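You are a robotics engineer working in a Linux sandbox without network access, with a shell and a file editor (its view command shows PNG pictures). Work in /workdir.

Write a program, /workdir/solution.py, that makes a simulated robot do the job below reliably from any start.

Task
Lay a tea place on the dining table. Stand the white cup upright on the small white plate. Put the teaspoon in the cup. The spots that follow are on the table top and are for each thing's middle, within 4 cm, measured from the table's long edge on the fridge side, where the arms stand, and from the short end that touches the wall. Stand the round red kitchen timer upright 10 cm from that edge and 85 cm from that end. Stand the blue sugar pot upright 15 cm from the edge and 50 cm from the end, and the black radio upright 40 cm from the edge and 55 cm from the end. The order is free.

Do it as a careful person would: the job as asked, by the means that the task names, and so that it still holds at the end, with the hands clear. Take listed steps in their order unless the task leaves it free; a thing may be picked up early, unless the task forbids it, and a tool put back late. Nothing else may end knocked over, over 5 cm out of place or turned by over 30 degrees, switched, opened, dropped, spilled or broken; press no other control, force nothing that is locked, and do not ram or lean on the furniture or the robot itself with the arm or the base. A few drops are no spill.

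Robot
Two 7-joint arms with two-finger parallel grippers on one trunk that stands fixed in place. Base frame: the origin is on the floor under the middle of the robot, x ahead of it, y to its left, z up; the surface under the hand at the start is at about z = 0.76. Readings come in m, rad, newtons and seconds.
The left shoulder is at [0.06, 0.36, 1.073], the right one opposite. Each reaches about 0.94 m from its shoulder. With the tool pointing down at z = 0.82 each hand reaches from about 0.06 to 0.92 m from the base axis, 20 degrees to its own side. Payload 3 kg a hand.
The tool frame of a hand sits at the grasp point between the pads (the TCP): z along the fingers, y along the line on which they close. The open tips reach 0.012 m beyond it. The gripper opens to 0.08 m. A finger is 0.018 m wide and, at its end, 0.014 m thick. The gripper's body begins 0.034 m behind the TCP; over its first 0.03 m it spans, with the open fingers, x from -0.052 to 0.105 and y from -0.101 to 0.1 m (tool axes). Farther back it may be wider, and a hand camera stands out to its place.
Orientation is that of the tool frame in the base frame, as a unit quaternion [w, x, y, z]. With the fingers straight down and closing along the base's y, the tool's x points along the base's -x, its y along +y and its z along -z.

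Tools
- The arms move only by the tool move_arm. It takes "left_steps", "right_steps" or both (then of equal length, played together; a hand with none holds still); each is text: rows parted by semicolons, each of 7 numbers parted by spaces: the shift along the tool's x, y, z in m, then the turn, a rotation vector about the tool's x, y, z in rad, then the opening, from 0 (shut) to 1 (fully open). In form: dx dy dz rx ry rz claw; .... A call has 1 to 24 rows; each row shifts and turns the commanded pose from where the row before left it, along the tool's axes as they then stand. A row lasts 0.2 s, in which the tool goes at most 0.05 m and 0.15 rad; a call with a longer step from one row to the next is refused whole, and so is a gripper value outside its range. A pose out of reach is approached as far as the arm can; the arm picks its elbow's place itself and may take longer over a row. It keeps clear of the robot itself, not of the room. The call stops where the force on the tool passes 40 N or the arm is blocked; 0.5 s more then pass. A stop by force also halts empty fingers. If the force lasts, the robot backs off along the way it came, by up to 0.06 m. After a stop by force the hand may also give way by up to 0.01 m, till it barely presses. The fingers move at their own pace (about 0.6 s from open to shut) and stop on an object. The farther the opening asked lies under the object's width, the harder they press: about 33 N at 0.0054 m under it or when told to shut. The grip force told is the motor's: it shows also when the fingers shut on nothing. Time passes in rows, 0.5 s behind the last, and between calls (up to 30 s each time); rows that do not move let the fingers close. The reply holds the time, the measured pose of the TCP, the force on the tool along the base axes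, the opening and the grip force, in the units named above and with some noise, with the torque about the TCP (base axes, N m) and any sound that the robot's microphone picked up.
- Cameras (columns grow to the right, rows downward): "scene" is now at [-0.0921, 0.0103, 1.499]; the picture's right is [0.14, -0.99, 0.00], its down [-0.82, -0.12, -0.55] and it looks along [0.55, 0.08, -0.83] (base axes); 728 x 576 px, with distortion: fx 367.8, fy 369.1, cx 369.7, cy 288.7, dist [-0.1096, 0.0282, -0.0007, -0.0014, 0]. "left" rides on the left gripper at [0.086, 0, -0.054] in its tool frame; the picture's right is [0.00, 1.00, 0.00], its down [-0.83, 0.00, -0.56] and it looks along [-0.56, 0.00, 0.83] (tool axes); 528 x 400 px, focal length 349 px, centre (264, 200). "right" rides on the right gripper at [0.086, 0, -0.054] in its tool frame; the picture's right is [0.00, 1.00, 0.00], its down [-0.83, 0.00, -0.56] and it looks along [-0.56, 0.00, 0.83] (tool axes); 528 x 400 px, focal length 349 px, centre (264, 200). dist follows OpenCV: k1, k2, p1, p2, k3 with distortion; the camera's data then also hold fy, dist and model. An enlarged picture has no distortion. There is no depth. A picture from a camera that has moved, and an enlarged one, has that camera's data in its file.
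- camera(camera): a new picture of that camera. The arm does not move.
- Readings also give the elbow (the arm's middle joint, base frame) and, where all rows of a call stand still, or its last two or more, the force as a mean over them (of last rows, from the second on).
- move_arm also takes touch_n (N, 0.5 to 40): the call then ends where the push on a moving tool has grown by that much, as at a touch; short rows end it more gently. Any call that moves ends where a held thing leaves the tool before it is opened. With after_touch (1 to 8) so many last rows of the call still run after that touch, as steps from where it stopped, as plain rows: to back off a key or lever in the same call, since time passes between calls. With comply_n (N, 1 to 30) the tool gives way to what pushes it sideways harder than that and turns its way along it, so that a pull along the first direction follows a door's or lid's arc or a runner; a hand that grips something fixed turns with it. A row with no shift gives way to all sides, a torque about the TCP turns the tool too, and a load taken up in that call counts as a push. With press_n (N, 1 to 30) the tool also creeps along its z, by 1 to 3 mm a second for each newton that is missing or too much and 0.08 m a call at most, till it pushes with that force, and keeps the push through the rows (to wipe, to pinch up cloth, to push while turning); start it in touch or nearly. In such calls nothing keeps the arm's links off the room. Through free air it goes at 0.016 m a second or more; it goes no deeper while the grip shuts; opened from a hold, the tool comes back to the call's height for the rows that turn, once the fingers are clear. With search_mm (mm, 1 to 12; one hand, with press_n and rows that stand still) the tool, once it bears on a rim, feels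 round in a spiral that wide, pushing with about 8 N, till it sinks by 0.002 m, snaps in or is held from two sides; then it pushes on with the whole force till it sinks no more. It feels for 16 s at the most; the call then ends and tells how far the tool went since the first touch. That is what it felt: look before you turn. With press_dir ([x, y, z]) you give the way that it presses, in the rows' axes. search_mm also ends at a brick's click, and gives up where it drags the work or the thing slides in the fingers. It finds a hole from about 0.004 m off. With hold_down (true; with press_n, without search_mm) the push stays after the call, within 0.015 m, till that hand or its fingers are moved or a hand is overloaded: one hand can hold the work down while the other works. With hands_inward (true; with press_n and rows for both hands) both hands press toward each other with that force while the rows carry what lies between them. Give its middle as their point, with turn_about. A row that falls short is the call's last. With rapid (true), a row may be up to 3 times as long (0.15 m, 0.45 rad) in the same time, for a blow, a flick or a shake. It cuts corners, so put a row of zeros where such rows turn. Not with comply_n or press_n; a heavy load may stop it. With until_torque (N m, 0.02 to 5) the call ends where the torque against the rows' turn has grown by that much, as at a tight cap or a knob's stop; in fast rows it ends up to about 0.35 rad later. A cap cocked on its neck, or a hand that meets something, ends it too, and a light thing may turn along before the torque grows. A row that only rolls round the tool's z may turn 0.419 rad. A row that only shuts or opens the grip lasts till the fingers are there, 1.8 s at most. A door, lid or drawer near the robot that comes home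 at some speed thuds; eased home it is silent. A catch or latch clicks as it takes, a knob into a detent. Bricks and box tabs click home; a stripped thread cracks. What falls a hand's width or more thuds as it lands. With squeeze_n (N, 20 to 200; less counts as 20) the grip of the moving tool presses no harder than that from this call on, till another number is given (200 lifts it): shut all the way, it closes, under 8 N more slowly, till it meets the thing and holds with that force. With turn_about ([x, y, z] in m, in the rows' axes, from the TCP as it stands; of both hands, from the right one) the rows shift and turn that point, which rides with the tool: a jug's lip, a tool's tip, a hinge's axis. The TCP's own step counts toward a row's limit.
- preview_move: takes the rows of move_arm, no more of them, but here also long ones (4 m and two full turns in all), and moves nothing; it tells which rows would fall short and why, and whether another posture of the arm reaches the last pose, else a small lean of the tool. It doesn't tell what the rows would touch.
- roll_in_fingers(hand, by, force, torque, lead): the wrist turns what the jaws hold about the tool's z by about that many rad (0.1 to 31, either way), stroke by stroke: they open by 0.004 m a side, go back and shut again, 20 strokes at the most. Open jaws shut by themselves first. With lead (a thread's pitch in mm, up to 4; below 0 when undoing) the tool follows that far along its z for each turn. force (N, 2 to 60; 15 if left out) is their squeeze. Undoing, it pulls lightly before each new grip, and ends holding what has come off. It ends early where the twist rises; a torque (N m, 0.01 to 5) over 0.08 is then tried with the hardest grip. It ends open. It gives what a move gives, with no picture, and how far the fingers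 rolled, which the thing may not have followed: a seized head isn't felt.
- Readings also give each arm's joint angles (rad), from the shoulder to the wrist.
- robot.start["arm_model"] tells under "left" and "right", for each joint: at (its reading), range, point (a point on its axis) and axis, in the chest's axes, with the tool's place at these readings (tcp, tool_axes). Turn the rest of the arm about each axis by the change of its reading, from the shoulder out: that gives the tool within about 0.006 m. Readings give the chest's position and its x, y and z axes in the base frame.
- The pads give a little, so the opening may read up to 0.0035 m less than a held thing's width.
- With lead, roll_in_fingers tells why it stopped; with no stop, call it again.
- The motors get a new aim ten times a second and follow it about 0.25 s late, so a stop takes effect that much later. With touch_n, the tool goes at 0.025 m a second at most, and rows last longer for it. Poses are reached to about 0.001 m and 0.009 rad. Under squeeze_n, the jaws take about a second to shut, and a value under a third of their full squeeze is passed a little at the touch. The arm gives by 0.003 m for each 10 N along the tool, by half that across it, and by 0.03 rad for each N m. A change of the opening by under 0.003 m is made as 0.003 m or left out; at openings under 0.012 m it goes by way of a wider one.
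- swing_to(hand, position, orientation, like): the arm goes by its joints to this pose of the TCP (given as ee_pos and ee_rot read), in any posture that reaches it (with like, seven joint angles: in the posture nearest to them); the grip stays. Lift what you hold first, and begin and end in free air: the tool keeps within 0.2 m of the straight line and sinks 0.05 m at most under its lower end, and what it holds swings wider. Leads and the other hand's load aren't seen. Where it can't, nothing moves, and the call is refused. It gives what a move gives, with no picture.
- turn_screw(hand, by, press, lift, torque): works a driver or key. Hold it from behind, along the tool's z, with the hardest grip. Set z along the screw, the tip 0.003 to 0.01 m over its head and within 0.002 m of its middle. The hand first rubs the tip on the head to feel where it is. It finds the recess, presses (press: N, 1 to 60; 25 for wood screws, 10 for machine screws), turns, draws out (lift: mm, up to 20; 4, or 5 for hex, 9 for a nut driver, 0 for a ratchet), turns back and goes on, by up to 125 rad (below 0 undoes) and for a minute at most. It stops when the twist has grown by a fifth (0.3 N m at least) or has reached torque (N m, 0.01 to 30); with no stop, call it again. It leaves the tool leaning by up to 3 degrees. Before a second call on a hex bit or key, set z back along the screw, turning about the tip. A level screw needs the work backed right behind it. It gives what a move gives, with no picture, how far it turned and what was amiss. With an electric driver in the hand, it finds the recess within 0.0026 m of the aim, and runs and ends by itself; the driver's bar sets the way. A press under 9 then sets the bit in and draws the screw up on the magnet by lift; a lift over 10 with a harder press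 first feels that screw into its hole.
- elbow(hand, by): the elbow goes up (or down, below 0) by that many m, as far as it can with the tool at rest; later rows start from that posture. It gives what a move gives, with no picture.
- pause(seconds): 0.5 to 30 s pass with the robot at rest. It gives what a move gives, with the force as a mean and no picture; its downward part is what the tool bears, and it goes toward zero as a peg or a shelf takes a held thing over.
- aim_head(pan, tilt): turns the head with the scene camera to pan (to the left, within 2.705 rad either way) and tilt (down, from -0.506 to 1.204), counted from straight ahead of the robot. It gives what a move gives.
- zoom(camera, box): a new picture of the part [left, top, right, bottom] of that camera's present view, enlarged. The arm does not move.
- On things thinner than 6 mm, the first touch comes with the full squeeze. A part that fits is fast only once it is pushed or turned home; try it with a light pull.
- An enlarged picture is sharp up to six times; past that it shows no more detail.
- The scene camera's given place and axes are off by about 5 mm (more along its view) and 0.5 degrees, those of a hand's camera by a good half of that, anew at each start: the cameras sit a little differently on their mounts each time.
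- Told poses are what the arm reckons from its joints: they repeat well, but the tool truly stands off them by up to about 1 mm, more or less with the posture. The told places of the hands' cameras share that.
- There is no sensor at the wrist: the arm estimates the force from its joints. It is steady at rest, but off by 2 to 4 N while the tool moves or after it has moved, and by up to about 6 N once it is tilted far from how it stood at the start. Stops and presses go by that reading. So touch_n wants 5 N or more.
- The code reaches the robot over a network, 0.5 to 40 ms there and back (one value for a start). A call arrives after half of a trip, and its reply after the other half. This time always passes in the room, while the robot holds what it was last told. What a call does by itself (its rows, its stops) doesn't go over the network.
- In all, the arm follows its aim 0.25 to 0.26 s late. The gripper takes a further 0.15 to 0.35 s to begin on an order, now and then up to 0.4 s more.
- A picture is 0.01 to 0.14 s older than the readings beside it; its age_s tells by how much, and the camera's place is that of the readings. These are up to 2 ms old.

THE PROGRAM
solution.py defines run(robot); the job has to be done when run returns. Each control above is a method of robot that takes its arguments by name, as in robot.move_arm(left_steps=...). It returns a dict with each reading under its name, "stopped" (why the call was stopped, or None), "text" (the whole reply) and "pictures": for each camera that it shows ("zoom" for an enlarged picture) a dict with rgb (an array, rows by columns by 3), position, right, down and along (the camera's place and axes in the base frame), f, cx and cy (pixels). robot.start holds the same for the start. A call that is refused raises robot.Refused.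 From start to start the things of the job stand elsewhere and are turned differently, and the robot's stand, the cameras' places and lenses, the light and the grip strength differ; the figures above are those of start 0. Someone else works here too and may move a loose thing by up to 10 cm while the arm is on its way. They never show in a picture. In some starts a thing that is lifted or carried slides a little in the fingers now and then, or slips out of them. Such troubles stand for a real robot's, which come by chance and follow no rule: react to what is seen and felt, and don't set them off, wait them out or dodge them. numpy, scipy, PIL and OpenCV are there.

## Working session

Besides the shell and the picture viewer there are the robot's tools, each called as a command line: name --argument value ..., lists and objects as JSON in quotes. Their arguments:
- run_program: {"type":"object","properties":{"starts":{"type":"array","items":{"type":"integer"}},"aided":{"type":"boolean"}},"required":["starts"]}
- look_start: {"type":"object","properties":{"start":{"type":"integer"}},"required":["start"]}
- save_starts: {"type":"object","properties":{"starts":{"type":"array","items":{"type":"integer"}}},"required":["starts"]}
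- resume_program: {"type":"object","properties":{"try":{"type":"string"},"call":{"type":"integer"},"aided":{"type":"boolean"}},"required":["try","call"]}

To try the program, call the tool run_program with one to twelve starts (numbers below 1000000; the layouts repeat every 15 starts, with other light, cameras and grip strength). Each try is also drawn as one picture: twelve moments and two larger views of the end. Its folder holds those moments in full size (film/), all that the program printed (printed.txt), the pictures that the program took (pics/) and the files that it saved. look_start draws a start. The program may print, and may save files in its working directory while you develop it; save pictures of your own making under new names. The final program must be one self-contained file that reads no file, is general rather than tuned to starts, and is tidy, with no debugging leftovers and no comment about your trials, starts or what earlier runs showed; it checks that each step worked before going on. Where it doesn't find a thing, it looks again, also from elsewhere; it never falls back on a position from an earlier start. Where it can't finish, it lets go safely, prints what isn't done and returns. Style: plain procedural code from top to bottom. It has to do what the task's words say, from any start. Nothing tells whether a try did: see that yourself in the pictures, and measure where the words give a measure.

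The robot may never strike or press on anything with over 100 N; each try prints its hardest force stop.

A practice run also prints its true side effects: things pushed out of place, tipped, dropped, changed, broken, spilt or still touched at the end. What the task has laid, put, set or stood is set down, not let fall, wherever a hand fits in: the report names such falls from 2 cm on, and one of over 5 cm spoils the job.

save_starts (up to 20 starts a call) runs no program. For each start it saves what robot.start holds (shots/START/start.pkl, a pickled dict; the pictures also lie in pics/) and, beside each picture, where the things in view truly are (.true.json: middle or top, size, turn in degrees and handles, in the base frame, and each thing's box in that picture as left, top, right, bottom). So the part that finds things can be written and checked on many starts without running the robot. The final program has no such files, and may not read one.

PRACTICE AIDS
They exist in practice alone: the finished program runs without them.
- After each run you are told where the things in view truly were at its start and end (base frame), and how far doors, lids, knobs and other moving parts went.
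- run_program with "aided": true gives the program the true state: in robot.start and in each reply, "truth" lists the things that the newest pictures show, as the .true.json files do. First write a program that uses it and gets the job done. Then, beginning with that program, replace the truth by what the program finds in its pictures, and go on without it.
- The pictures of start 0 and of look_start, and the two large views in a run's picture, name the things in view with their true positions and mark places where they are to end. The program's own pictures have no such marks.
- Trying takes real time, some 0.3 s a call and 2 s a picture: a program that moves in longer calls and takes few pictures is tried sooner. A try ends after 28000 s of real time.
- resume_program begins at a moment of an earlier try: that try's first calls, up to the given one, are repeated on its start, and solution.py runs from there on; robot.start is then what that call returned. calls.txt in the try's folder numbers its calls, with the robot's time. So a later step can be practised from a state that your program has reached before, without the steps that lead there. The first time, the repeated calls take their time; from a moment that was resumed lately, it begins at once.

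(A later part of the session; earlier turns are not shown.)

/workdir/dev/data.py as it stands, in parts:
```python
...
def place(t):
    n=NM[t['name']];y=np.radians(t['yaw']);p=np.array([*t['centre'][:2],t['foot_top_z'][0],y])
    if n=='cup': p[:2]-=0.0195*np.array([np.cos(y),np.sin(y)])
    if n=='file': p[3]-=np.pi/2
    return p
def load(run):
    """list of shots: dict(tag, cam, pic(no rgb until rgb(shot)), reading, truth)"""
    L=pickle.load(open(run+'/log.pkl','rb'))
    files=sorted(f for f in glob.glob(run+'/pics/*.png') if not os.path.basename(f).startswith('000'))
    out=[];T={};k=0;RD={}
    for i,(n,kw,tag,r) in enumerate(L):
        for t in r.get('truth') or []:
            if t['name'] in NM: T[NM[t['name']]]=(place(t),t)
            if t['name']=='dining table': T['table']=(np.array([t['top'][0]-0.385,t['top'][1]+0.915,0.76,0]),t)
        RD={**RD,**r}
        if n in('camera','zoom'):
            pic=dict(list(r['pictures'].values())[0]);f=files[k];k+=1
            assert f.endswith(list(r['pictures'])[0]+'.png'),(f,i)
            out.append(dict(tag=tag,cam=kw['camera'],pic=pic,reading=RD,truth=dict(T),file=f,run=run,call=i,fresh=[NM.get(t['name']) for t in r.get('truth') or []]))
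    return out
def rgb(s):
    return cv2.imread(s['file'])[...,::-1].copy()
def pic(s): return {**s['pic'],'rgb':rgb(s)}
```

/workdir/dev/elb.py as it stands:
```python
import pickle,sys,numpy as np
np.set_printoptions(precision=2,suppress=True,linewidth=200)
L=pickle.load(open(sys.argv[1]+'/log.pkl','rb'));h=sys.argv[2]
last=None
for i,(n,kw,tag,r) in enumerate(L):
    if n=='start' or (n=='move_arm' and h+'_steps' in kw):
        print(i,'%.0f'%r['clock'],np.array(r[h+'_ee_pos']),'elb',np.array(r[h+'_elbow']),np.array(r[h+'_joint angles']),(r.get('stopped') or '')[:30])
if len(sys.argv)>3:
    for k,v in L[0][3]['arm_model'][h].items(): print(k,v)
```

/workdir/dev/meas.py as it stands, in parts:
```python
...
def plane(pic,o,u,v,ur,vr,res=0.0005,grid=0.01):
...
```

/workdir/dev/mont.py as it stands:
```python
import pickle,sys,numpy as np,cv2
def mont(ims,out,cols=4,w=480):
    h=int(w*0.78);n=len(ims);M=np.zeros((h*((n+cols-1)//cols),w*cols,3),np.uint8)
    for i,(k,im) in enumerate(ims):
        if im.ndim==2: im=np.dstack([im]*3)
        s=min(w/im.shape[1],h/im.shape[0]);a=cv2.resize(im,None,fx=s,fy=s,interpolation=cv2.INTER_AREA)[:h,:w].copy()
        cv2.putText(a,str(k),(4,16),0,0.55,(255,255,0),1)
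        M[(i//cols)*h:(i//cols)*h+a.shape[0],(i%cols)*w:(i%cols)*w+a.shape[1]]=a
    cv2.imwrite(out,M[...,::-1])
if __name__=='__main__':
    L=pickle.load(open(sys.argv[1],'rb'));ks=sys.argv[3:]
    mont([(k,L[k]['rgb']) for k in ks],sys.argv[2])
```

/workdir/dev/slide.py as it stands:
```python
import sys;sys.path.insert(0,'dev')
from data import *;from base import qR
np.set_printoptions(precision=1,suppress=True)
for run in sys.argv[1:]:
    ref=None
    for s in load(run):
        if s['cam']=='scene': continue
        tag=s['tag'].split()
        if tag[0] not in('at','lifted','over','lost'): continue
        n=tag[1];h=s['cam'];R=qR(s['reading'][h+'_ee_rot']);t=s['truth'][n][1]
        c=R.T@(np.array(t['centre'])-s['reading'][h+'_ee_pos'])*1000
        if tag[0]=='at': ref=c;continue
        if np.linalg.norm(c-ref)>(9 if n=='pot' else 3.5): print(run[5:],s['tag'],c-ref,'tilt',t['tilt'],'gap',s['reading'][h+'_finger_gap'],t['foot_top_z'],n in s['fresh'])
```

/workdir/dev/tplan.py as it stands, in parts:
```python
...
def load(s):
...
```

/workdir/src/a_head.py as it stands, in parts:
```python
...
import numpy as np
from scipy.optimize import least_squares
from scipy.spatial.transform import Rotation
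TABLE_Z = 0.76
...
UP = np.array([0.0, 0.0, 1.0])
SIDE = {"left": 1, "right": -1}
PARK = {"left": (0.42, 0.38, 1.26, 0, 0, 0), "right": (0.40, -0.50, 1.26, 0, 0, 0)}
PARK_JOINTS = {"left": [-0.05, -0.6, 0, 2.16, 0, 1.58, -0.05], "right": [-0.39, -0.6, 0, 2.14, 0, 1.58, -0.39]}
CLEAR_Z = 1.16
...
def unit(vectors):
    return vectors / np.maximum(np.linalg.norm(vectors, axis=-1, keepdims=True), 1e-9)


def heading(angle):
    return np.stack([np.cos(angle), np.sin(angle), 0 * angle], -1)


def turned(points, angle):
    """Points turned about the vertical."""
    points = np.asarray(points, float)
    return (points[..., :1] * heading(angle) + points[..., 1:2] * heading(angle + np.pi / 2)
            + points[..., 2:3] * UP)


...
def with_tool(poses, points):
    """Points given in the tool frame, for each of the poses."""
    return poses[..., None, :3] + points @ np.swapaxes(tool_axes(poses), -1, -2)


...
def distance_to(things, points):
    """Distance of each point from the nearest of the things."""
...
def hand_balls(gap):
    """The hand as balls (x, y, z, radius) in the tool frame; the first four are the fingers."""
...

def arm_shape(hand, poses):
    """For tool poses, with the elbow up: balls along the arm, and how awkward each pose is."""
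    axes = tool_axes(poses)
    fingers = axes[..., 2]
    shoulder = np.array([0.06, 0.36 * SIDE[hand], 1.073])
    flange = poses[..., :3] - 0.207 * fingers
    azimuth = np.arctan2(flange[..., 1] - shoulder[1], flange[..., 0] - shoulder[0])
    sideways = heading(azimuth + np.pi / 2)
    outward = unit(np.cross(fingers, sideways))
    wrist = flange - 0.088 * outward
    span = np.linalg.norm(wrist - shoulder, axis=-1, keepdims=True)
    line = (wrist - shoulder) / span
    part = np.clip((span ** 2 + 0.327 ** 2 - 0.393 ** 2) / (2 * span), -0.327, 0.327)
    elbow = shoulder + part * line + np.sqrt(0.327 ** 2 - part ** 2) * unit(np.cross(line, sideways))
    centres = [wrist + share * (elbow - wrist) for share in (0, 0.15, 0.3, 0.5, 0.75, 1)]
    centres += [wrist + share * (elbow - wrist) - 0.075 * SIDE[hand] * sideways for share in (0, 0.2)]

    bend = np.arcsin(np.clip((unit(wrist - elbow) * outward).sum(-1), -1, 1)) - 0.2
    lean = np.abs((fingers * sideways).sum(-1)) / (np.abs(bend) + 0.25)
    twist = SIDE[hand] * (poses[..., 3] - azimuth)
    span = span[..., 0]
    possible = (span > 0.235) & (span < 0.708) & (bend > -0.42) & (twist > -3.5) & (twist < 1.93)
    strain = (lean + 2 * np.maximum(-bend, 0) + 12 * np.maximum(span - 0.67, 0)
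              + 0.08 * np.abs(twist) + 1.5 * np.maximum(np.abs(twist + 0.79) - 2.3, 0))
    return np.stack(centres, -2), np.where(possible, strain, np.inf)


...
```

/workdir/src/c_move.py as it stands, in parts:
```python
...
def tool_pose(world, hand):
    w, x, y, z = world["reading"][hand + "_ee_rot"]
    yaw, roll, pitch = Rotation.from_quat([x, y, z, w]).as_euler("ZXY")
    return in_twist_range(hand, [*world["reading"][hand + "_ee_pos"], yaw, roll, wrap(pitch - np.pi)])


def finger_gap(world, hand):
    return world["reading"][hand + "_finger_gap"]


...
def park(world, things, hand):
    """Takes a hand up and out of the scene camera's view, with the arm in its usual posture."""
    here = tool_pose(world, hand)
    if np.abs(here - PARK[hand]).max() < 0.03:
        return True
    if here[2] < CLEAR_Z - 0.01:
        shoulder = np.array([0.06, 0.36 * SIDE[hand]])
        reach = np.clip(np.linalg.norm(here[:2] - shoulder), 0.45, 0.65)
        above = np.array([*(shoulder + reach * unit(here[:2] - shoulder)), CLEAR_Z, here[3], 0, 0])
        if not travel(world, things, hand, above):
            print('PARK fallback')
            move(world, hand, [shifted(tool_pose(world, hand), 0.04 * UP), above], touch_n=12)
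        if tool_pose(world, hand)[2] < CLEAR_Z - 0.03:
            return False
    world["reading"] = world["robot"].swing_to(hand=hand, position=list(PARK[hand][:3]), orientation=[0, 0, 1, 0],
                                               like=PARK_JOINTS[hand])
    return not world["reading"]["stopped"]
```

```bash
cd /workdir; grep -H "MOVED\|LOST\|EMPTY\|TOUCH\|FAIL\|fallback\|preview\|TILT" runs/007*/out.txt | cut -c6-190; grep -h ELBOW runs/007*/out.txt | cut -c1-170 | head -14; grep -c ELBOW runs/007*/out.txt | tr '\n' ' '; python3 dev/slide.py runs/007*; python3 dev/elb.py runs/007_start18 left | sed -n 1,22p;  python3 - <<'E'
import pickle,glob,numpy as np
for d in sorted(glob.glob('runs/007*')):
    L=pickle.load(open(d+'/log.pkl','rb'));o=[]
    for h in('left','right'):
        E=np.array([r[h+'_elbow'] for n,kw,t,r in L if h+'_elbow' in r]);o+=[h,E.min(0).round(2),E.max(0).round(2)]
    print(d,*o,set(r['stopped'] for n,kw,t,r in L if n=='swing_to'))
E
```

```text
007_start18/out.txt:   106.2 TOUCHED near [0.5165, 0.0401, 0.7743] [-2.4, -1.8, 0.6] 0.03 0.0 [0.4, 0.555, 0.192, 2.271, 0.063, 0.155, -0.641] stopped in row 2 (left hand): the force on
007_start24/out.txt:   108.7 MOVED spoon near [0.557 0.212 0.76  2.88 ] [0.486 0.171 0.76  2.915] [0.6072, 0.1982, 0.796] [-1.1, -0.2, 1.3] 0.0303 0.2 [0.159, 0.75, 0.147, 1.663, -0.093
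007_start25/out.txt:   104.2 MOVED pot near [0.439 0.331 0.76  0.   ] [0.472 0.237 0.76  0.   ] [0.4072, 0.2749, 0.8654] [-0.8, -0.7, 1.7] 0.04 0.0 [0.162, -0.112, 0.086, 2.864, 0.026, 
007_start25/out.txt:   153.6 LOST carry [0.7306, 0.1596, 0.9745] [1.1, 0.1, 1.0] 0.0 32.7 [0.524, 0.894, 0.209, 1.122, -0.216, 0.695, -1.492] stopped in row 18 (right hand): the held th
   ELBOW [ 0.197 -0.128  1.259] [0.269, -0.17, 1.2372] [0.2411, -0.154, 1.2509] 1.0999999999999943 [0.728, 0.757, 0.412, 1.417, -0.325, 1.035, 0.155]
   ELBOW [ 0.22  -0.177  1.291] [0.262, -0.2138, 1.2839] [0.2309, -0.186, 1.2898] 1.0999999999999943 [0.763, 0.59, 0.096, 1.833, -0.079, 0.721, -0.147]
   ELBOW [0.189 0.213 1.335] [0.2269, 0.246, 1.33] [0.2259, 0.2459, 1.33] 0.9000000000000057 [0.44, 0.424, 0.4, 2.105, -0.342, 0.361, 0.164]
   ELBOW [0.194 0.178 1.31 ] [0.2451, 0.216, 1.3] [0.2281, 0.2038, 1.305] 1.0 [0.628, 0.536, 0.339, 1.82, -0.229, 0.829, 0.398]
   ELBOW [0.243 0.187 1.282] [0.2051, 0.1468, 1.274] [0.2181, 0.1619, 1.279] 1.0999999999999943 [0.997, 0.644, -0.307, 1.45, 0.031, 2.039, -0.187]
   ELBOW [ 0.231 -0.248  1.328] [0.2611, -0.2951, 1.322] [0.243, -0.2681, 1.3269] 1.0999999999999943 [0.391, 0.428, 0.188, 2.112, -0.138, 0.607, 1.182]
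   ELBOW [0.196 0.161 1.294] [0.315, 0.253, 1.247] [0.2312, 0.1859, 1.2902] 1.5 [0.71, 0.595, 0.257, 1.957, -0.297, 0.374, 0.12]
   ELBOW [ 0.188 -0.169  1.306] [0.2588, -0.218, 1.29] [0.2089, -0.183, 1.3041] 1.4000000000000057 [0.806, 0.534, 0.178, 1.861, -0.208, 0.948, -0.271]
   ELBOW [ 0.309 -0.212  1.225] [0.351, -0.283, 1.1999] [0.333, -0.2532, 1.217] 1.1999999999999886 [0.257, 0.876, 0.426, 1.155, -0.031, 2.096, -2.773]
   ELBOW [ 0.179 -0.107  1.242] [0.2529, -0.14, 1.2179] [0.1819, -0.108, 1.2408] 1.5999999999999943 [1.112, 0.775, 0.028, 1.318, -0.021, 1.049, 0.098]
   ELBOW [0.162 0.152 1.304] [0.218, 0.18, 1.2948] [0.1991, 0.1711, 1.3001] 1.0 [0.822, 0.557, 0.325, 1.778, -0.227, 0.843, -0.857]
   ELBOW [ 0.229 -0.197  1.301] [0.273, -0.243, 1.291] [0.2579, -0.228, 1.296] 1.0 [0.471, 0.572, 0.339, 1.92, -0.072, 0.541, -0.768]
   ELBOW [ 0.256 -0.257  1.314] [0.281, -0.3061, 1.307] [0.2651, -0.275, 1.3131] 1.2000000000000028 [0.337, 0.494, 0.148, 1.997, -0.113, 0.66, 0.754]
   ELBOW [ 0.218 -0.131  1.244] [0.281, -0.1728, 1.2241] [0.2489, -0.1518, 1.239] 1.200000000000017 [0.745, 0.791, 0.307, 1.335, -0.253, 1.056, 0.307]
runs/007_start18/out.txt:2 runs/007_start21/out.txt:0 runs/007_start23/out.txt:0 runs/007_start24/out.txt:1 runs/007_start25/out.txt:2 runs/007_start26/out.txt:5 runs/007_start27/out.txt:2 runs/007_start28/out.txt:3 runs/007_start29/out.txt:1 007_start18 over radio [3.  0.2 6. ] tilt 1 gap 0.0119 [0.776, 0.972] True
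007_start24 over radio [-1.  -0.6  4.9] tilt 1 gap 0.0117 [0.777, 0.974] True
007_start25 lost radio [20.  28.4 14.8] tilt 1 gap 0.0 [0.76, 0.954] True
007_start27 lifted pot [9.7 2.9 2.1] tilt 2 gap 0.0048 [0.778, 0.87] True
007_start27 over pot [9.3 2.7 1.9] tilt 1 gap 0.0048 [0.782, 0.87] True
007_start28 lifted pot [ 9.3 -2.5 25.7] tilt 0 gap 0.0053 [0.76, 0.845] True
007_start28 over pot [10.  -2.3 25.3] tilt 0 gap 0.0047 [0.76, 0.846] True
007_start28 over radio [0.6 1.7 3.1] tilt 2 gap 0.0117 [0.778, 0.976] True
0 0 [0.54 0.17 1.1 ] elb [0.1  0.34 1.4 ] [ 0.28 -0.13  0.09  2.15  0.01  1.13  0.36] 
1 1 [0.54 0.17 1.16] elb [0.09 0.34 1.4 ] [ 0.28 -0.16  0.09  2.02  0.01  1.28  0.36] 
9 8 [0.5  0.28 1.16] elb [0.13 0.35 1.39] [ 0.02 -0.03  0.12  1.83  0.07  1.83  0.14] 
11 11 [0.62 0.2  1.13] elb [0.17 0.33 1.38] [ 0.1   0.12  0.23  1.76 -0.16  1.34 -1.02] 
13 16 [0.64 0.22 1.13] elb [0.19 0.34 1.37] [0.13 0.14 0.03 1.73 0.25 1.32 1.3 ] 
15 17 [0.64 0.22 1.16] elb [0.17 0.33 1.38] [ 0.19  0.11  0.04  1.7  -0.01  1.33  1.44] 
33 48 [0.52 0.28 0.9 ] elb [0.16 0.34 1.38] [ 0.38  0.07 -0.22  2.5   0.02  0.58 -2.35] 
34 49 [0.53 0.28 0.88] elb [0.18 0.33 1.38] [ 0.37  0.12 -0.2   2.48  0.06  0.54 -2.5 ] 
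36 50 [0.53 0.28 0.84] elb [0.21 0.32 1.36] [ 0.36  0.23 -0.18  2.48  0.09  0.44 -2.52] 
38 52 [0.53 0.28 0.79] elb [0.24 0.31 1.34] [ 0.32  0.37 -0.13  2.46  0.14  0.32 -2.55] 
40 54 [0.53 0.28 0.79] elb [0.24 0.31 1.34] [ 0.32  0.37 -0.13  2.46  0.14  0.32 -2.55] 
41 55 [0.53 0.28 0.82] elb [0.23 0.32 1.35] [ 0.32  0.29 -0.14  2.48  0.12  0.38 -2.55] 
43 60 [ 0.49 -0.16  0.82] elb [0.21 0.13 1.26] [ 1.06  0.73 -0.2   1.71  0.2   0.73 -1.1 ] 
44 62 [ 0.38 -0.19  0.82] elb [0.16 0.12 1.28] [ 1.26  0.64 -0.22  1.87  0.22  0.66 -0.67] 
47 62 [ 0.38 -0.19  0.82] elb [0.16 0.12 1.28] [ 1.26  0.64 -0.22  1.87  0.22  0.66 -0.67] 
48 64 [ 0.38 -0.19  0.79] elb [0.16 0.11 1.26] [ 1.27  0.69 -0.23  1.85  0.25  0.63 -0.69] stopped in row 7 (left hand): 
50 66 [ 0.38 -0.19  0.79] elb [0.16 0.11 1.26] [ 1.27  0.69 -0.23  1.85  0.25  0.63 -0.69] 
51 67 [ 0.38 -0.19  0.87] elb [0.14 0.15 1.3 ] [ 1.28  0.53 -0.25  1.88  0.19  0.75 -0.65] 
53 69 [ 0.38 -0.19  1.16] elb [0.12 0.22 1.36] [ 1.29  0.25 -0.28  1.52  0.07  1.38 -0.57] 
81 103 [0.51 0.06 0.86] elb [0.21 0.28 1.35] [ 0.34  0.3   0.24  2.37  0.12  0.32 -0.68] 
83 104 [0.52 0.04 0.8 ] elb [0.26 0.26 1.31] [ 0.38  0.49  0.21  2.3   0.07  0.2  -0.65] 
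85 106 [0.52 0.04 0.77] elb [0.27 0.25 1.3 ] [ 0.4   0.56  0.19  2.27  0.06  0.15 -0.64] stopped in row 2 (left hand): 
runs/007_start18 left [-0.05  0.11  1.22] [0.27 0.36 1.4 ] right [-0.04 -0.37  1.21] [ 0.35 -0.14  1.4 ] {None}
runs/007_start21 left [-0.05  0.13  1.04] [0.34 0.39 1.4 ] right [-0.04 -0.4   1.2 ] [ 0.32 -0.2   1.4 ] {None}
runs/007_start23 left [-0.05  0.19  1.16] [0.34 0.36 1.4 ] right [-0.04 -0.36  1.18] [ 0.36 -0.24  1.39] {None}
runs/007_start24 left [-0.05  0.16  1.11] [0.35 0.36 1.4 ] right [-0.04 -0.36  1.29] [ 0.31 -0.32  1.39] {None}
runs/007_start25 left [-0.05  0.13  1.18] [0.34 0.38 1.4 ] right [-0.04 -0.35  1.21] [ 0.31 -0.2   1.4 ] {None}
runs/007_start26 left [-0.05  0.17  1.21] [0.33 0.39 1.4 ] right [-0.04 -0.37  1.08] [ 0.37 -0.09  1.4 ] {None}
runs/007_start27 left [-0.05  0.14  1.26] [0.26 0.36 1.4 ] right [-0.04 -0.35  1.22] [ 0.31 -0.15  1.4 ] {None}
runs/007_start28 left [-0.05  0.14  1.16] [0.36 0.36 1.39] right [-0.04 -0.38  1.2 ] [ 0.34 -0.14  1.4 ] {None}
runs/007_start29 left [-0.05  0.19  1.15] [0.36 0.37 1.4 ] right [-0.04 -0.35  1.35] [ 0.21 -0.28  1.39] {None}
```

```bash
cd /workdir && grep -A6 "^pot" runs/007_start28/out.txt | cut -c1-120,200-330 | head -7;  grep -A5 "^radio" runs/007_start25/out.txt | cut -c1-200; grep -A4 "^radio" runs/007_start18/out.txt | cut -c1-80,190-290; python3 - <<'E'
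import sys;sys.path.insert(0,'dev')
from data import *;from mont import mont
ims=[(s['tag'],rgb(s)) for s in load('runs/007_start28') if s['tag'] in('at pot','lifted pot','over pot')]
ims+=[(s['tag'],rgb(s)) for s in load('runs/007_start18') if s['tag'] in('at radio','lifted radio','over radio')]
for r in('007_start21','007_start26'):
  ims+=[(s['tag'],rgb(s)) for s in load('runs/'+r) if s['tag'] in('hover spoon','lifted spoon','over spoon','left spoon','final','near spoon')]
mont(ims,'pics/a.png',4,400)
E
```

```text
pot right cost 0.01 [0.482 0.248 0.824 0.785 0.    0.   ] [0.526 0.114 0.824 0.785 0.    0.   ] rise 0.025
   ELBOW [ 0.218 -0.131  1.244] [0.281, -0.1728, 1.2241] [0.2489, -0.1518, 1.239] 1.200000000000017 [0.745, 0.791, 0.307
   136.6 gripped [0.4814, 0.2474, 0.8234] [-0.5, -0.3, 3.2] 0.0065 24.9 [0.752, 0.925, 0.286, 1.34, -0.272, 0.911, 0.312
   137.6 lifted ([0.432, 0.286, 0.803], 115.0, 0, [0.76, 0.845]) [0.4818, 0.2488, 0.8496] [0.7, -0.4, 3.5] 0.0053 25.5 [
   139.4 over ([0.476, 0.15, 0.803], 117.0, 0, [0.76, 0.846]) ([0.599, -0.078, 0.772], 111.0, 0, [0.76, 0.784]) ([0.618,8] 0.0047 24.6 [0.543, 0.654, 0.279, 1.749, -0.251, 0.773, 0.164] 
   141.1 down ([0.475, 0.151, 0.803], 117.0, 0, [0.76, 0.845]) [0.5266, 0.1148, 0.8483] [0.3, -0.4, 0.9] 0.0047 24.1 [0.e force on the tool changed by as much as was asked; the 
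   143.5 left ([0.475, 0.151, 0.803], 117.0, 0, [0.76, 0.845]) [0.5263, 0.1146, 0.9283] [-0.2, 0.5, 0.4] 0.0396 0.2 [0.5
radio right cost 1.09 [ 0.681 -0.285  0.948  1.728 -0.45   0.   ] [ 0.73   0.16   0.948  2.251 -0.45   0.   ] rise 0.025
   148.2 gripped [0.6804, -0.285, 0.9476] [-0.5, 2.4, 2.0] 0.0114 43.2 [0.065, 0.264, 0.058, 2.243, 0.035, 0.19, -1.646] 
   149.1 lifted ([0.683, -0.285, 0.881], -81.0, 0, [0.784, 0.978]) [0.6815, -0.2848, 0.9724] [0.9, 2.7, -12.3] 0.0114 42.5 [0.07, 0.216, 0.052, 2.232, 0.019, 0.246, -1.628] 
   153.6 LOST carry [0.7306, 0.1596, 0.9745] [1.1, 0.1, 1.0] 0.0 32.7 [0.524, 0.894, 0.209, 1.122, -0.216, 0.695, -1.492] stopped in row 18 (right hand): the held thing left the tool; the commanded po
([0.728, 0.131, 0.856], -52.0, 1, [0.76, 0.953])
left: []
radio right cost 0.83 [ 0.865 -0.209  0.946  0.052  0.    -0.3  ] [ 0.68   0.11 
   160.6 gripped [0.8648, -0.2089, 0.946] [-2.9, 1.5, 2.7] 0.0119 23.0 [0.054, 0
   162.3 lifted ([0.866, -0.208, 0.882], 3.0, 0, [0.786, 0.978]) [0.8657, -0.208
   166.7 over ([0.679, 0.11, 0.874], 33.0, 1, [0.776, 0.972]) ([0.374, -0.05, 0.6, 0.9, -8.2] 0.0119 23.2 [0.349, 0.707, 0.393, 1.44, -0.387, 0.756, 0.283] 
   169.2 down ([0.679, 0.111, 0.858], 33.0, 1, [0.759, 0.957]) [0.6797, 0.1104, ight hand): the force on the tool changed by as much as was asked; the 
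```

View /workdir/pics/a.png

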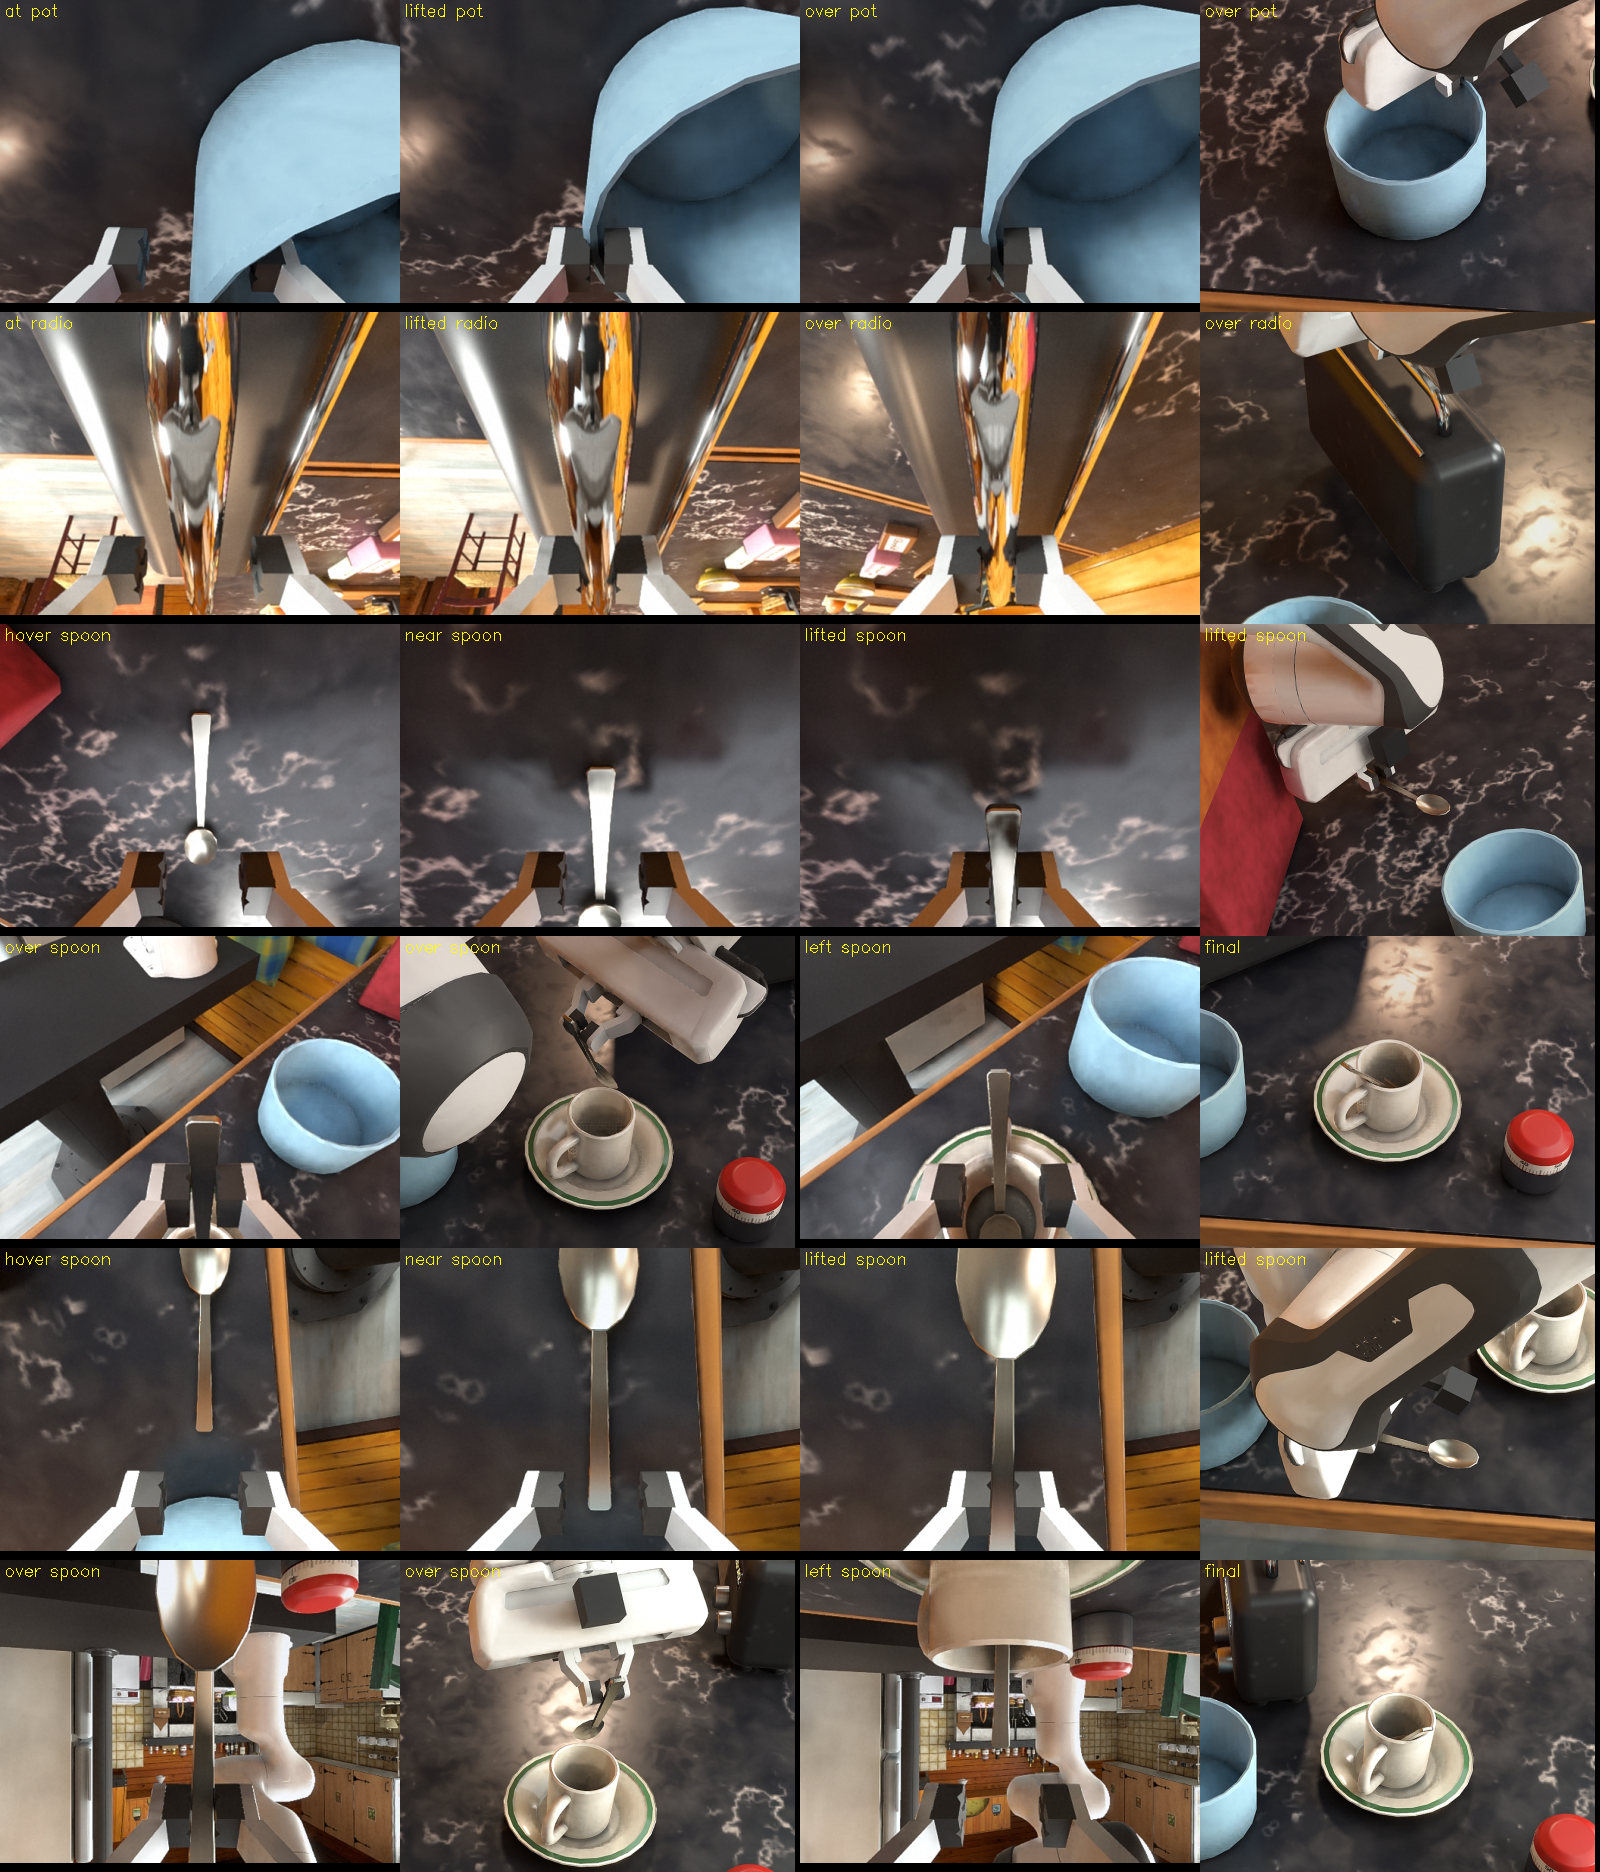

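```bash
cd /workdir && cat > src/d_view.py <<'E'


# ---------------------------------------------------------------- pictures

def corrected(view, error):
    """The view with its camera shifted and turned, along its own axes, by the error of its mount."""
    return {**view, "position": view["position"] + error[:3] @ view["axes"],
            "axes": Rotation.from_rotvec(error[3:]).as_matrix() @ view["axes"]}


def as_view(world, camera, picture):
    """A picture with its camera's data, and the robot's parts that may hide things in it."""
    parts = []
    for hand in SIDE:
        pose, balls = tool_pose(world, hand), hand_balls(finger_gap(world, hand))
        parts.append(np.c_[with_tool(pose, balls[:, :3]), balls[:, 3]][:4 if hand == camera else None])
        if hand != camera:
            wrist, elbow = arm_shape(hand, pose)[0][0], world["reading"][hand + "_elbow"]
            arm = np.vstack([np.linspace(wrist, elbow, 7), np.linspace(elbow, shoulder_of(hand), 6)])
            parts.append(np.c_[arm, np.full(len(arm), 0.075)])
    view = {"camera": camera, "rgb": np.asarray(picture["rgb"]), "position": np.array(picture["position"]),
            "axes": np.array([picture["right"], picture["down"], picture["along"]]), "f": picture["f"],
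            "centre": np.array([picture["cx"], picture["cy"]]), "robot": np.vstack(parts), "cues": {}}
    return corrected(view, world["mount errors"][camera])


def project(view, points):
    """Pixels of points in the base frame; those behind the camera land far outside the picture."""
    local = (points - view["position"]) @ view["axes"].T
    return view["f"] * local[..., :2] / np.maximum(local[..., 2:], 1e-3) + view["centre"]


def table_points(view, pixels):
    """Where the rays through these pixels meet the table's plane."""
    rays = np.c_[(pixels - view["centre"]) / view["f"], np.ones(len(pixels))] @ view["axes"]
    return view["position"] + rays * (TABLE_Z - view["position"][2]) / rays[:, 2:]


def hand_view(world, hand):
    return as_view(world, hand, world["robot"].camera(camera=hand)["pictures"][hand])


def scene_view(world, points):
    """The part of the scene camera's view that holds these points, enlarged."""
    size = np.array(world["scene"]["rgb"].shape[1::-1])
    pixels = project(world["scene"], points)
    half = size * np.clip((np.ptp(pixels, axis=0) / size).max(), 1 / 6, 1) / 2
    middle = np.clip((pixels.min(0) + pixels.max(0)) / 2, half, size - half)
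    box = [int(value) for value in (*(middle - half), *(middle + half))]
    return as_view(world, "scene", world["robot"].zoom(camera="scene", box=box)["pictures"]["zoom"])


def table_texture(view, grid):
    """The picture laid onto a grid in the table's plane, without its slow changes of brightness."""
    pixels = project(view, grid).astype(np.float32)
    grey = np.log(cv2.GaussianBlur(view["rgb"].astype(np.float32), (0, 0), 0.7).min(-1) + 20)
    flat = cv2.remap(grey, pixels, None, cv2.INTER_LINEAR)
    seen = cv2.erode((flat > 2.99).astype(np.uint8), np.ones((37, 37), np.uint8), borderValue=0)
    return flat - cv2.GaussianBlur(flat, (0, 0), 4), seen


def shared_spots(first, second):
    """Grid positions (column, row) of the same marks in two table textures."""
    half, reach = 16, 20
    overlap = cv2.copyMakeBorder((first[1] & second[1])[40:-40, 40:-40], 40, 40, 40, 40, cv2.BORDER_CONSTANT)
    corners = cv2.goodFeaturesToTrack(first[0], 120, 0.01, 16, mask=overlap, blockSize=9)
    pairs = []
    for x, y in [] if corners is None else corners[:, 0].astype(int):
        patch, area = (texture[y - size:y + size + 1, x - size:x + size + 1]
                       for texture, size in ((first[0], half), (second[0], half + reach)))
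        likeness = cv2.matchTemplate(area, patch, cv2.TM_CCOEFF_NORMED)
        _, best, _, (u, v) = cv2.minMaxLoc(likeness)
        if best > 0.65 and 0 < u < 2 * reach and 0 < v < 2 * reach:
            fine = [(a - c) / (2 * (a - 2 * best + c) - 1e-9)
                    for a, _, c in (likeness[v, u - 1:u + 2], likeness[v - 1:v + 2, u])]
            pairs.append([(x, y), (x + u - reach + fine[0], y + v - reach + fine[1])])
    return np.reshape(pairs, (-1, 2, 2))


def mount_errors(views):
    """How each camera sits on its mount, from the table's pattern as the overlapping views show it."""
    step, corner = 0.00125, np.array([0.2, -0.65, TABLE_Z])
    textures = [table_texture(view, corner + step * np.dstack([*np.meshgrid(np.arange(750), np.arange(1150)),
                                                               np.zeros((1150, 750))])) for view in views]
    matches = []
    for i, j in itertools.combinations(range(len(views)), 2):
        if views[j]["camera"] != "scene":
            spots = corner + step * np.pad(shared_spots(textures[i], textures[j]), ((0, 0), (0, 0), (0, 1)))
            matches.append([(views[k], project(views[k], spots[:, side])) for side, k in enumerate((i, j))])
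    spreads = np.array([[0.005, 0.005, 0.008, 0.009, 0.009, 0.009]] + [[0.003, 0.003, 0.004, 0.005, 0.005, 0.005]] * 2)

    def errors(values):
        return dict(zip(CAMERAS, values.reshape(3, 6) * spreads))

    def misfits(values, scale):
        gaps = np.vstack([np.subtract(*(table_points(corrected(view, errors(values)[view["camera"]]), pixels)
                                        for view, pixels in pair))[:, :2] for pair in matches]) / scale
        sizes = np.linalg.norm(gaps, axis=1, keepdims=True) + 1e-9
        return np.r_[(gaps * np.sqrt(np.log1p(sizes ** 2)) / sizes).ravel(), values]

    values = np.zeros(18)
    for scale in (0.006, 0.002, 0.0007):
        values = least_squares(misfits, values, args=(scale,), max_nfev=25).x
    STAT[:]=[np.linalg.norm(misfits(values,0.0007)[:-18].reshape(-1,2),axis=1)]
    return errors(values)
STAT=[]
E
python3 - <<'E'
p='/workdir/src/a_head.py';s=open(p).read()
s=s.replace('''def arm_shape(hand, poses):''','''def shoulder_of(hand):
    return np.array([0.06, 0.36 * SIDE[hand], 1.073])


def arm_shape(hand, poses):''').replace("    shoulder = np.array([0.06, 0.36 * SIDE[hand], 1.073])\n","    shoulder = shoulder_of(hand)\n")
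s=s.replace('''SIDE = {"left": 1, "right": -1}
''','''SIDE = {"left": 1, "right": -1}
CAMERAS = ("scene", "left", "right")
''')
open(p,'w').write(s)
p='/workdir/src/c_move.py';s=open(p).read()
s=s.replace("np.array([0.06, 0.36 * SIDE[hand]])","shoulder_of(hand)[:2]");open(p,'w').write(s)
E
cat > dev/env.py <<'E'
import sys,time,os;sys.path.insert(0,'/workdir/dev')
import data,pickle,glob
from mont import mont
for f in sorted(glob.glob('/workdir/src/[a-z]_*.py')): exec(compile(open(f).read(),f,'exec'))
np.set_printoptions(precision=3,suppress=True,linewidth=200)
RUNS=sorted(glob.glob('runs/00[5-7]*'))
ZERO={c:np.zeros(6) for c in CAMERAS}
def view_of(s,err=ZERO):
    return as_view({'reading':s['reading'],'mount errors':err},s['cam'],data.pic(s))
def first_views(S,err=ZERO):
    return [view_of(s,err) for s in [s for s in S if s['tag']=='survey'][:2]+[s for s in S if s['tag']=='scan']]
def calib(run): return pickle.load(open(run+'/calib.pkl','rb'))
E
cat > dev/tcal.py <<'E'
from env import *
for run in RUNS[int(sys.argv[1])::2]:
    S=data.load(run);t=time.time();e=mount_errors(first_views(S));pickle.dump(e,open(run+'/calib.pkl','wb'))
    r=np.sqrt(np.expm1(STAT[0]**2))*0.7
    print(run[5:],len(r),'in %d med %.2f'%((r<1.5).sum(),np.median(r[r<1.5])),*[np.round(e[c]*1000).astype(int) for c in CAMERAS],'%.1fs'%(time.time()-t))
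E
export OMP_NUM_THREADS=1; python3 dev/tcal.py 0 > /tmp/a.txt & python3 dev/tcal.py 1; wait; cat /tmp/a.txt
```

```text
005_start15 1035 in 673 med 0.59 [-3  4 -7 10  2 -5] [-2  2 -1 -2 -2  2] [-1 -1 -1  9 -3  0] 2.6s
006_start3 1440 in 1089 med 0.64 [ 1  0  1 -9 10  4] [-1  1  4  4 -1  1] [ 1  0  1 -3  4 -5] 2.6s
006_start5 1473 in 1177 med 0.37 [-3 -4  0  1  0 -2] [ 1  1 -2 -4  4  1] [ 2  1 -2  3  5 -1] 2.0s
006_start7 1340 in 1151 med 0.46 [-1 -6 -5  5 -9 -5] [ 2 -3 -2  0 -1  0] [ 1 -2 -4 -1  1  3] 2.0s
007_start18 1472 in 1269 med 0.55 [ 1  2  3 -7 -1  3] [ 1  0  2 -4 -2  4] [ 1  2  2  2  0 -8] 2.0s
007_start23 1208 in 979 med 0.68 [ 2  0  6  0  3 -8] [ 2 -1  4  0 -5  0] [-3  2 -4  1 -1 -6] 2.2s
007_start25 1285 in 850 med 0.59 [  5  -5 -12  10  -6   2] [-1 -2 -6 10 -3 -4] [ 1 -4 -4 11 -1 -2] 2.6s
007_start27 1339 in 1210 med 0.55 [ -4   0 -12   7   9   2] [ 3  0 -2  1 -4  4] [-1  2  3  0 -1  1] 2.1s
007_start29 1160 in 898 med 0.44 [  2  -6  -7  -1 -11  -4] [ 2  0 -4  1 -5  3] [ 0  0 -4  0  1  5] 2.0s
005_start1 1191 in 854 med 0.42 [ 5 -2 12  0  2  3] [ -2   1 -10  -1  -8   4] [ -1  -3  -2   3 -10   9] 2.5s
005_start17 1386 in 1262 med 0.53 [ 1  2 -5  3 10  5] [ 1  0  4 -7 -2  3] [-1  0  2 -5 -1 -1] 2.1s
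006_start4 1481 in 1015 med 0.39 [ 5  1 10  0  0 -8] [-3  2  3  8 -1  5] [ 1 -1  2 -4 -9  4] 2.4s
006_start6 1248 in 764 med 0.56 [  0  -1 -14  -3  -5  -3] [ 1  1  1  1  0 -1] [-1  3  3 -3  0  9] 2.6s
006_start8 1247 in 1003 med 0.46 [ 5  0  0 -5  7  2] [ 2  3  2 -3 -4 -1] [-1  5  3 -5  1  2] 2.0s
007_start21 914 in 824 med 0.46 [ 2  3  2 15 -6  2] [-1  1 -5 -4 -3  1] [ 1  0  2 -6 -6  7] 1.8s
007_start24 1144 in 773 med 0.42 [ 3 -2  0  6  0  3] [ 3 -4 -2  1  8  3] [ 0  0 -1  4  4  4] 2.4s
007_start26 1178 in 976 med 0.36 [  2  -5   2 -11   4   8] [ 0  0 -6  1 -2 -3] [-1  1 -4 -1  0  2] 1.9s
007_start28 1459 in 1213 med 0.43 [-3  0 11  2  5 -6] [-1  0  5 -1  3  0] [ 2  0 -3 -1 -1 -2] 2.1s
```

```bash
cd /workdir && cat > src/e_model.py <<'E'


# ---------------------------------------------------------------- what things look like
# A model holds probes in the thing's own frame. An edge probe is a point, its stretch of the edge and the normals
# of the two faces that meet there: it shows where just one of them faces the camera. A colour probe is a point
# and the normal of its face.

def circle(radius, height, count=48):
    return radius * heading(np.arange(count + 1) * 2 * np.pi / count) + height * UP


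def edge_probes(starts, ends, first_normals, second_normals):
    probes = []
    for start, end, first, second in zip(*np.broadcast_arrays(starts, ends, first_normals, second_normals)):
        count = int(np.linalg.norm(end - start) / 0.004) + 1
        probes += [(start + (k + 0.5) / count * (end - start), (end - start) / count, first, second) for k in range(count)]
    return np.array(probes)


def crease(points, normals=UP):
    """A line that shows from the side to which the normals point."""
    points = np.array(points, float)
    return edge_probes(points[:-1], points[1:], np.broadcast_to(normals, points.shape)[1:], np.zeros(3))


def outline(points):
    """The outline of the convex body round these points."""
    hull = ConvexHull(points)
    face, corner = np.nonzero(hull.neighbors > np.arange(len(hull.simplices))[:, None])
    starts, ends = (hull.points[hull.simplices[face, (corner + k) % 3]] for k in (1, 2))
    first, second = hull.equations[face, :3], hull.equations[hull.neighbors[face, corner], :3]
    bent = (first * second).sum(-1) < 0.9999
    return edge_probes(starts[bent], ends[bent], first[bent], second[bent])


def round_outline(*profile):
    return outline(np.vstack([circle(radius, height)[1:] for radius, height in profile]))


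def rounded_box(middle, half_sizes, radius):
    ball = np.vstack([circle(np.cos(rise), np.sin(rise), 16)[1:] for rise in np.linspace(-1.5, 1.5, 9)])
    return outline(middle + np.sign(ball + 1e-9) * (np.array(half_sizes) - radius) + radius * ball)


def patch(points, normals=UP):
    return np.stack(np.broadcast_arrays(np.array(points, float), normals), 1)


def box_patches(middle, half_sizes, inset):
    """Colour probes on the four sides of a box."""
    grid = np.array([point for point in itertools.product((-1, -0.5, 0, 0.5, 1), repeat=3)
                     if (abs(point[0]) == 1) != (abs(point[1]) == 1) and abs(point[2]) < 1])
    normals = np.trunc(grid)
    return patch(middle + grid * (np.array(half_sizes) - inset) + inset * normals, normals)


def make_models():
    out = circle(1, 0, 16)
    bowl = circle(1, 0, 24)[:23] * (0.0225, 0.0145, 0) + (0.048, 0, 0.0065)
    bowl = np.roll(bowl, 11, axis=0)
    spoon = [(-0.0705, 0.006, 0.003), (0.026, 0.0035, 0.004), (0.026, -0.0035, 0.004), (-0.0705, -0.006, 0.003)]
    spoon = np.vstack([crease(spoon[:2]), crease(spoon[2:] + spoon[:1]),
                       crease(circle(1, 0, 24) * (0.0225, 0.0145, 0) + (0.048, 0, 0.0065))])
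    loop = [(0.036 + 0.030 * np.sin(angle), 0, 0.038 + 0.022 * np.cos(angle)) for angle in np.linspace(0.1, 2.4, 12)]
    lines = [np.linspace((0, -0.03, 0), (0, -1.2, 0), 60), np.linspace((0.03, 0, 0), (0.65, 0, 0), 40)]
    inward = (np.array([1, 0, 0]), np.array([0, -1, 0]))
    return {
        "cup": {"edge": np.vstack([round_outline((0.030, 0), (0.032, 0.004), (0.032, 0.070)), crease(circle(0.028, 0.070))]),
                "white": patch(circle(0.030, 0.070, 24))},
        "handle": {"white": patch(loop)},
        "plate": {"edge": np.vstack([crease(circle(0.075, 0.023)), crease(circle(0.070, 0.023)), crease(circle(0.065, 0.022))]),
                  "white": patch(circle(0.055, 0.018, 24)), "green": patch(circle(0.0675, 0.0225, 32))},
        "timer": {"edge": np.vstack([round_outline((0.031, 0.002), (0.031, 0.054), (0.027, 0.060), (0.02, 0.062)),
                                     crease(circle(0.031, 0.034), circle(1, 0)), crease(circle(0.031, 0.046), circle(1, 0))]),
                  "red": patch(np.vstack([circle(0.008, 0.062, 6), circle(0.022, 0.061, 12)]))},
        "pot": {"edge": np.vstack([round_outline((0.062, 0), (0.067, 0.008), (0.067, 0.085)), crease(circle(0.064, 0.085))]),
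                "blue": np.vstack([patch(circle(0.055, 0.08, 16)), patch(circle(0.067, 0.03, 16), out)])},
        "radio": {"edge": np.vstack([rounded_box((0, 0, 0.0845), (0.13, 0.043, 0.0725), 0.018),
                                     rounded_box((0, 0, 0.186), (0.085, 0.0061, 0.0061), 0.006)]),
                  "dark": box_patches((0, 0, 0.0845), (0.13, 0.043, 0.0725), 0.01)},
        "spoon": {"edge": spoon},
        "file": {"edge": rounded_box((0, 0, 0.155), (0.11, 0.04, 0.155), 0.006),
                 "red": box_patches((0, 0, 0.08), (0.11, 0.04, 0.08), 0)},
        "table": {"edge": np.vstack([crease(line[[0, -1]]) for line in lines]),
                  "wood": patch(np.vstack([line - 0.006 * way for line, way in zip(lines, inward)])),
                  "dark": patch(np.vstack([line + 0.008 * way for line, way in zip(lines, inward)]))},
    }


MODELS = make_models()


def own_axes(place):
    """A thing's axes as rows; a fifth value of its place tips its x downward."""
    tip = place[4] if len(place) > 4 else 0
    return turned([(np.cos(tip), 0, -np.sin(tip)), (0, 1, 0), (np.sin(tip), 0, np.cos(tip))], place[3])


def showing(view, name, place, cue, things):
    """The probes of a thing that face the camera and that no other thing hides, in the base frame."""
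    probes, axes = MODELS[name][cue], own_axes(place)
    sight = (view["position"] - place[:3]) @ axes.T - probes[:, 0]
    facing = np.einsum("nki,ni->nk", probes[:, -2:], sight) > 0
    chosen = np.nonzero(facing[:, 0] != facing[:, 1] if cue == "edge" else facing[:, 1])[0]
    if cue == "edge":
        along = np.cumsum(np.linalg.norm(np.cross(probes[chosen, 1], unit(sight[chosen])), axis=1))
        spacing = max(0.003, along.max(initial=0) / 120)
        chosen = chosen[np.diff(along // spacing, prepend=0) > 0]
    points, stretches = place[:3] + probes[chosen, 0] @ axes, probes[chosen, 1] @ axes
    rays = points[:, None] + np.linspace(0.01, 0.45, 23)[:, None] * (view["position"] - points)[:, None]
    free = (distance_to(things, rays) > 0).all(-1)
    return points[free], stretches[free]
E
sed -i 's/^from scipy.optimize import least_squares/from scipy.optimize import least_squares\nfrom scipy.spatial import ConvexHull/' src/a_head.py
cat >> dev/env.py <<'E'
def overlay(v,name,place,scale=1,things={},im=None):
    im=cv2.resize(v['rgb'],None,fx=scale,fy=scale,interpolation=cv2.INTER_CUBIC) if im is None else im
    for cue in MODELS[name]:
        P,_=showing(v,name,place,cue,things)
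        for u in (project(v,P)+0.5)*scale-0.5:
            if np.abs(u).max()<5000: cv2.circle(im,(int(u[0]*8),int(u[1]*8)),14,(0,255,0) if cue=='edge' else (255,0,255),-1,cv2.LINE_AA,3)
    return im
E
cat > dev/tov.py <<'E'
from env import *
ims=[]
run=sys.argv[1];S=data.load(run);e=calib(run)
for tag in sys.argv[2:]:
    s=[s for s in S if s['tag']==tag.replace('_',' ')][0];n=s['tag'].split()[-1];v=view_of(s,e)
    im=overlay(v,n,s['truth'][n][0])
    if n=='cup': overlay(v,'handle',s['truth'][n][0],im=im)
    if s['cam']=='scene' and n not in('radio','file'):
        u=project(v,s['truth'][n][0][:3]+0.03*UP).astype(int);im=im[max(u[1]-150,0):u[1]+150,max(u[0]-190,0):u[0]+190]
    ims.append((tag,im))
mont(ims,'pics/a.png',4,480)
print({n:{c:len(p) for c,p in m.items()} for n,m in MODELS.items()})
E
python3 dev/tov.py runs/006_start5 close_cup hover_cup close_plate close_timer near_timer close_pot hover_pot close_radio hover_radio close_spoon hover_spoon close_file
```

```text
{'cup': {'edge': 1200, 'white': 25}, 'handle': {'white': 12}, 'plate': {'edge': 432, 'white': 25, 'green': 33}, 'timer': {'edge': 1344, 'red': 20}, 'pot': {'edge': 1680, 'blue': 34}, 'radio': {'edge': 4462, 'dark': 36}, 'spoon': {'edge': 98}, 'file': {'edge': 3566, 'red': 36}, 'table': {'edge': 449, 'wood': 100, 'dark': 100}}
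```

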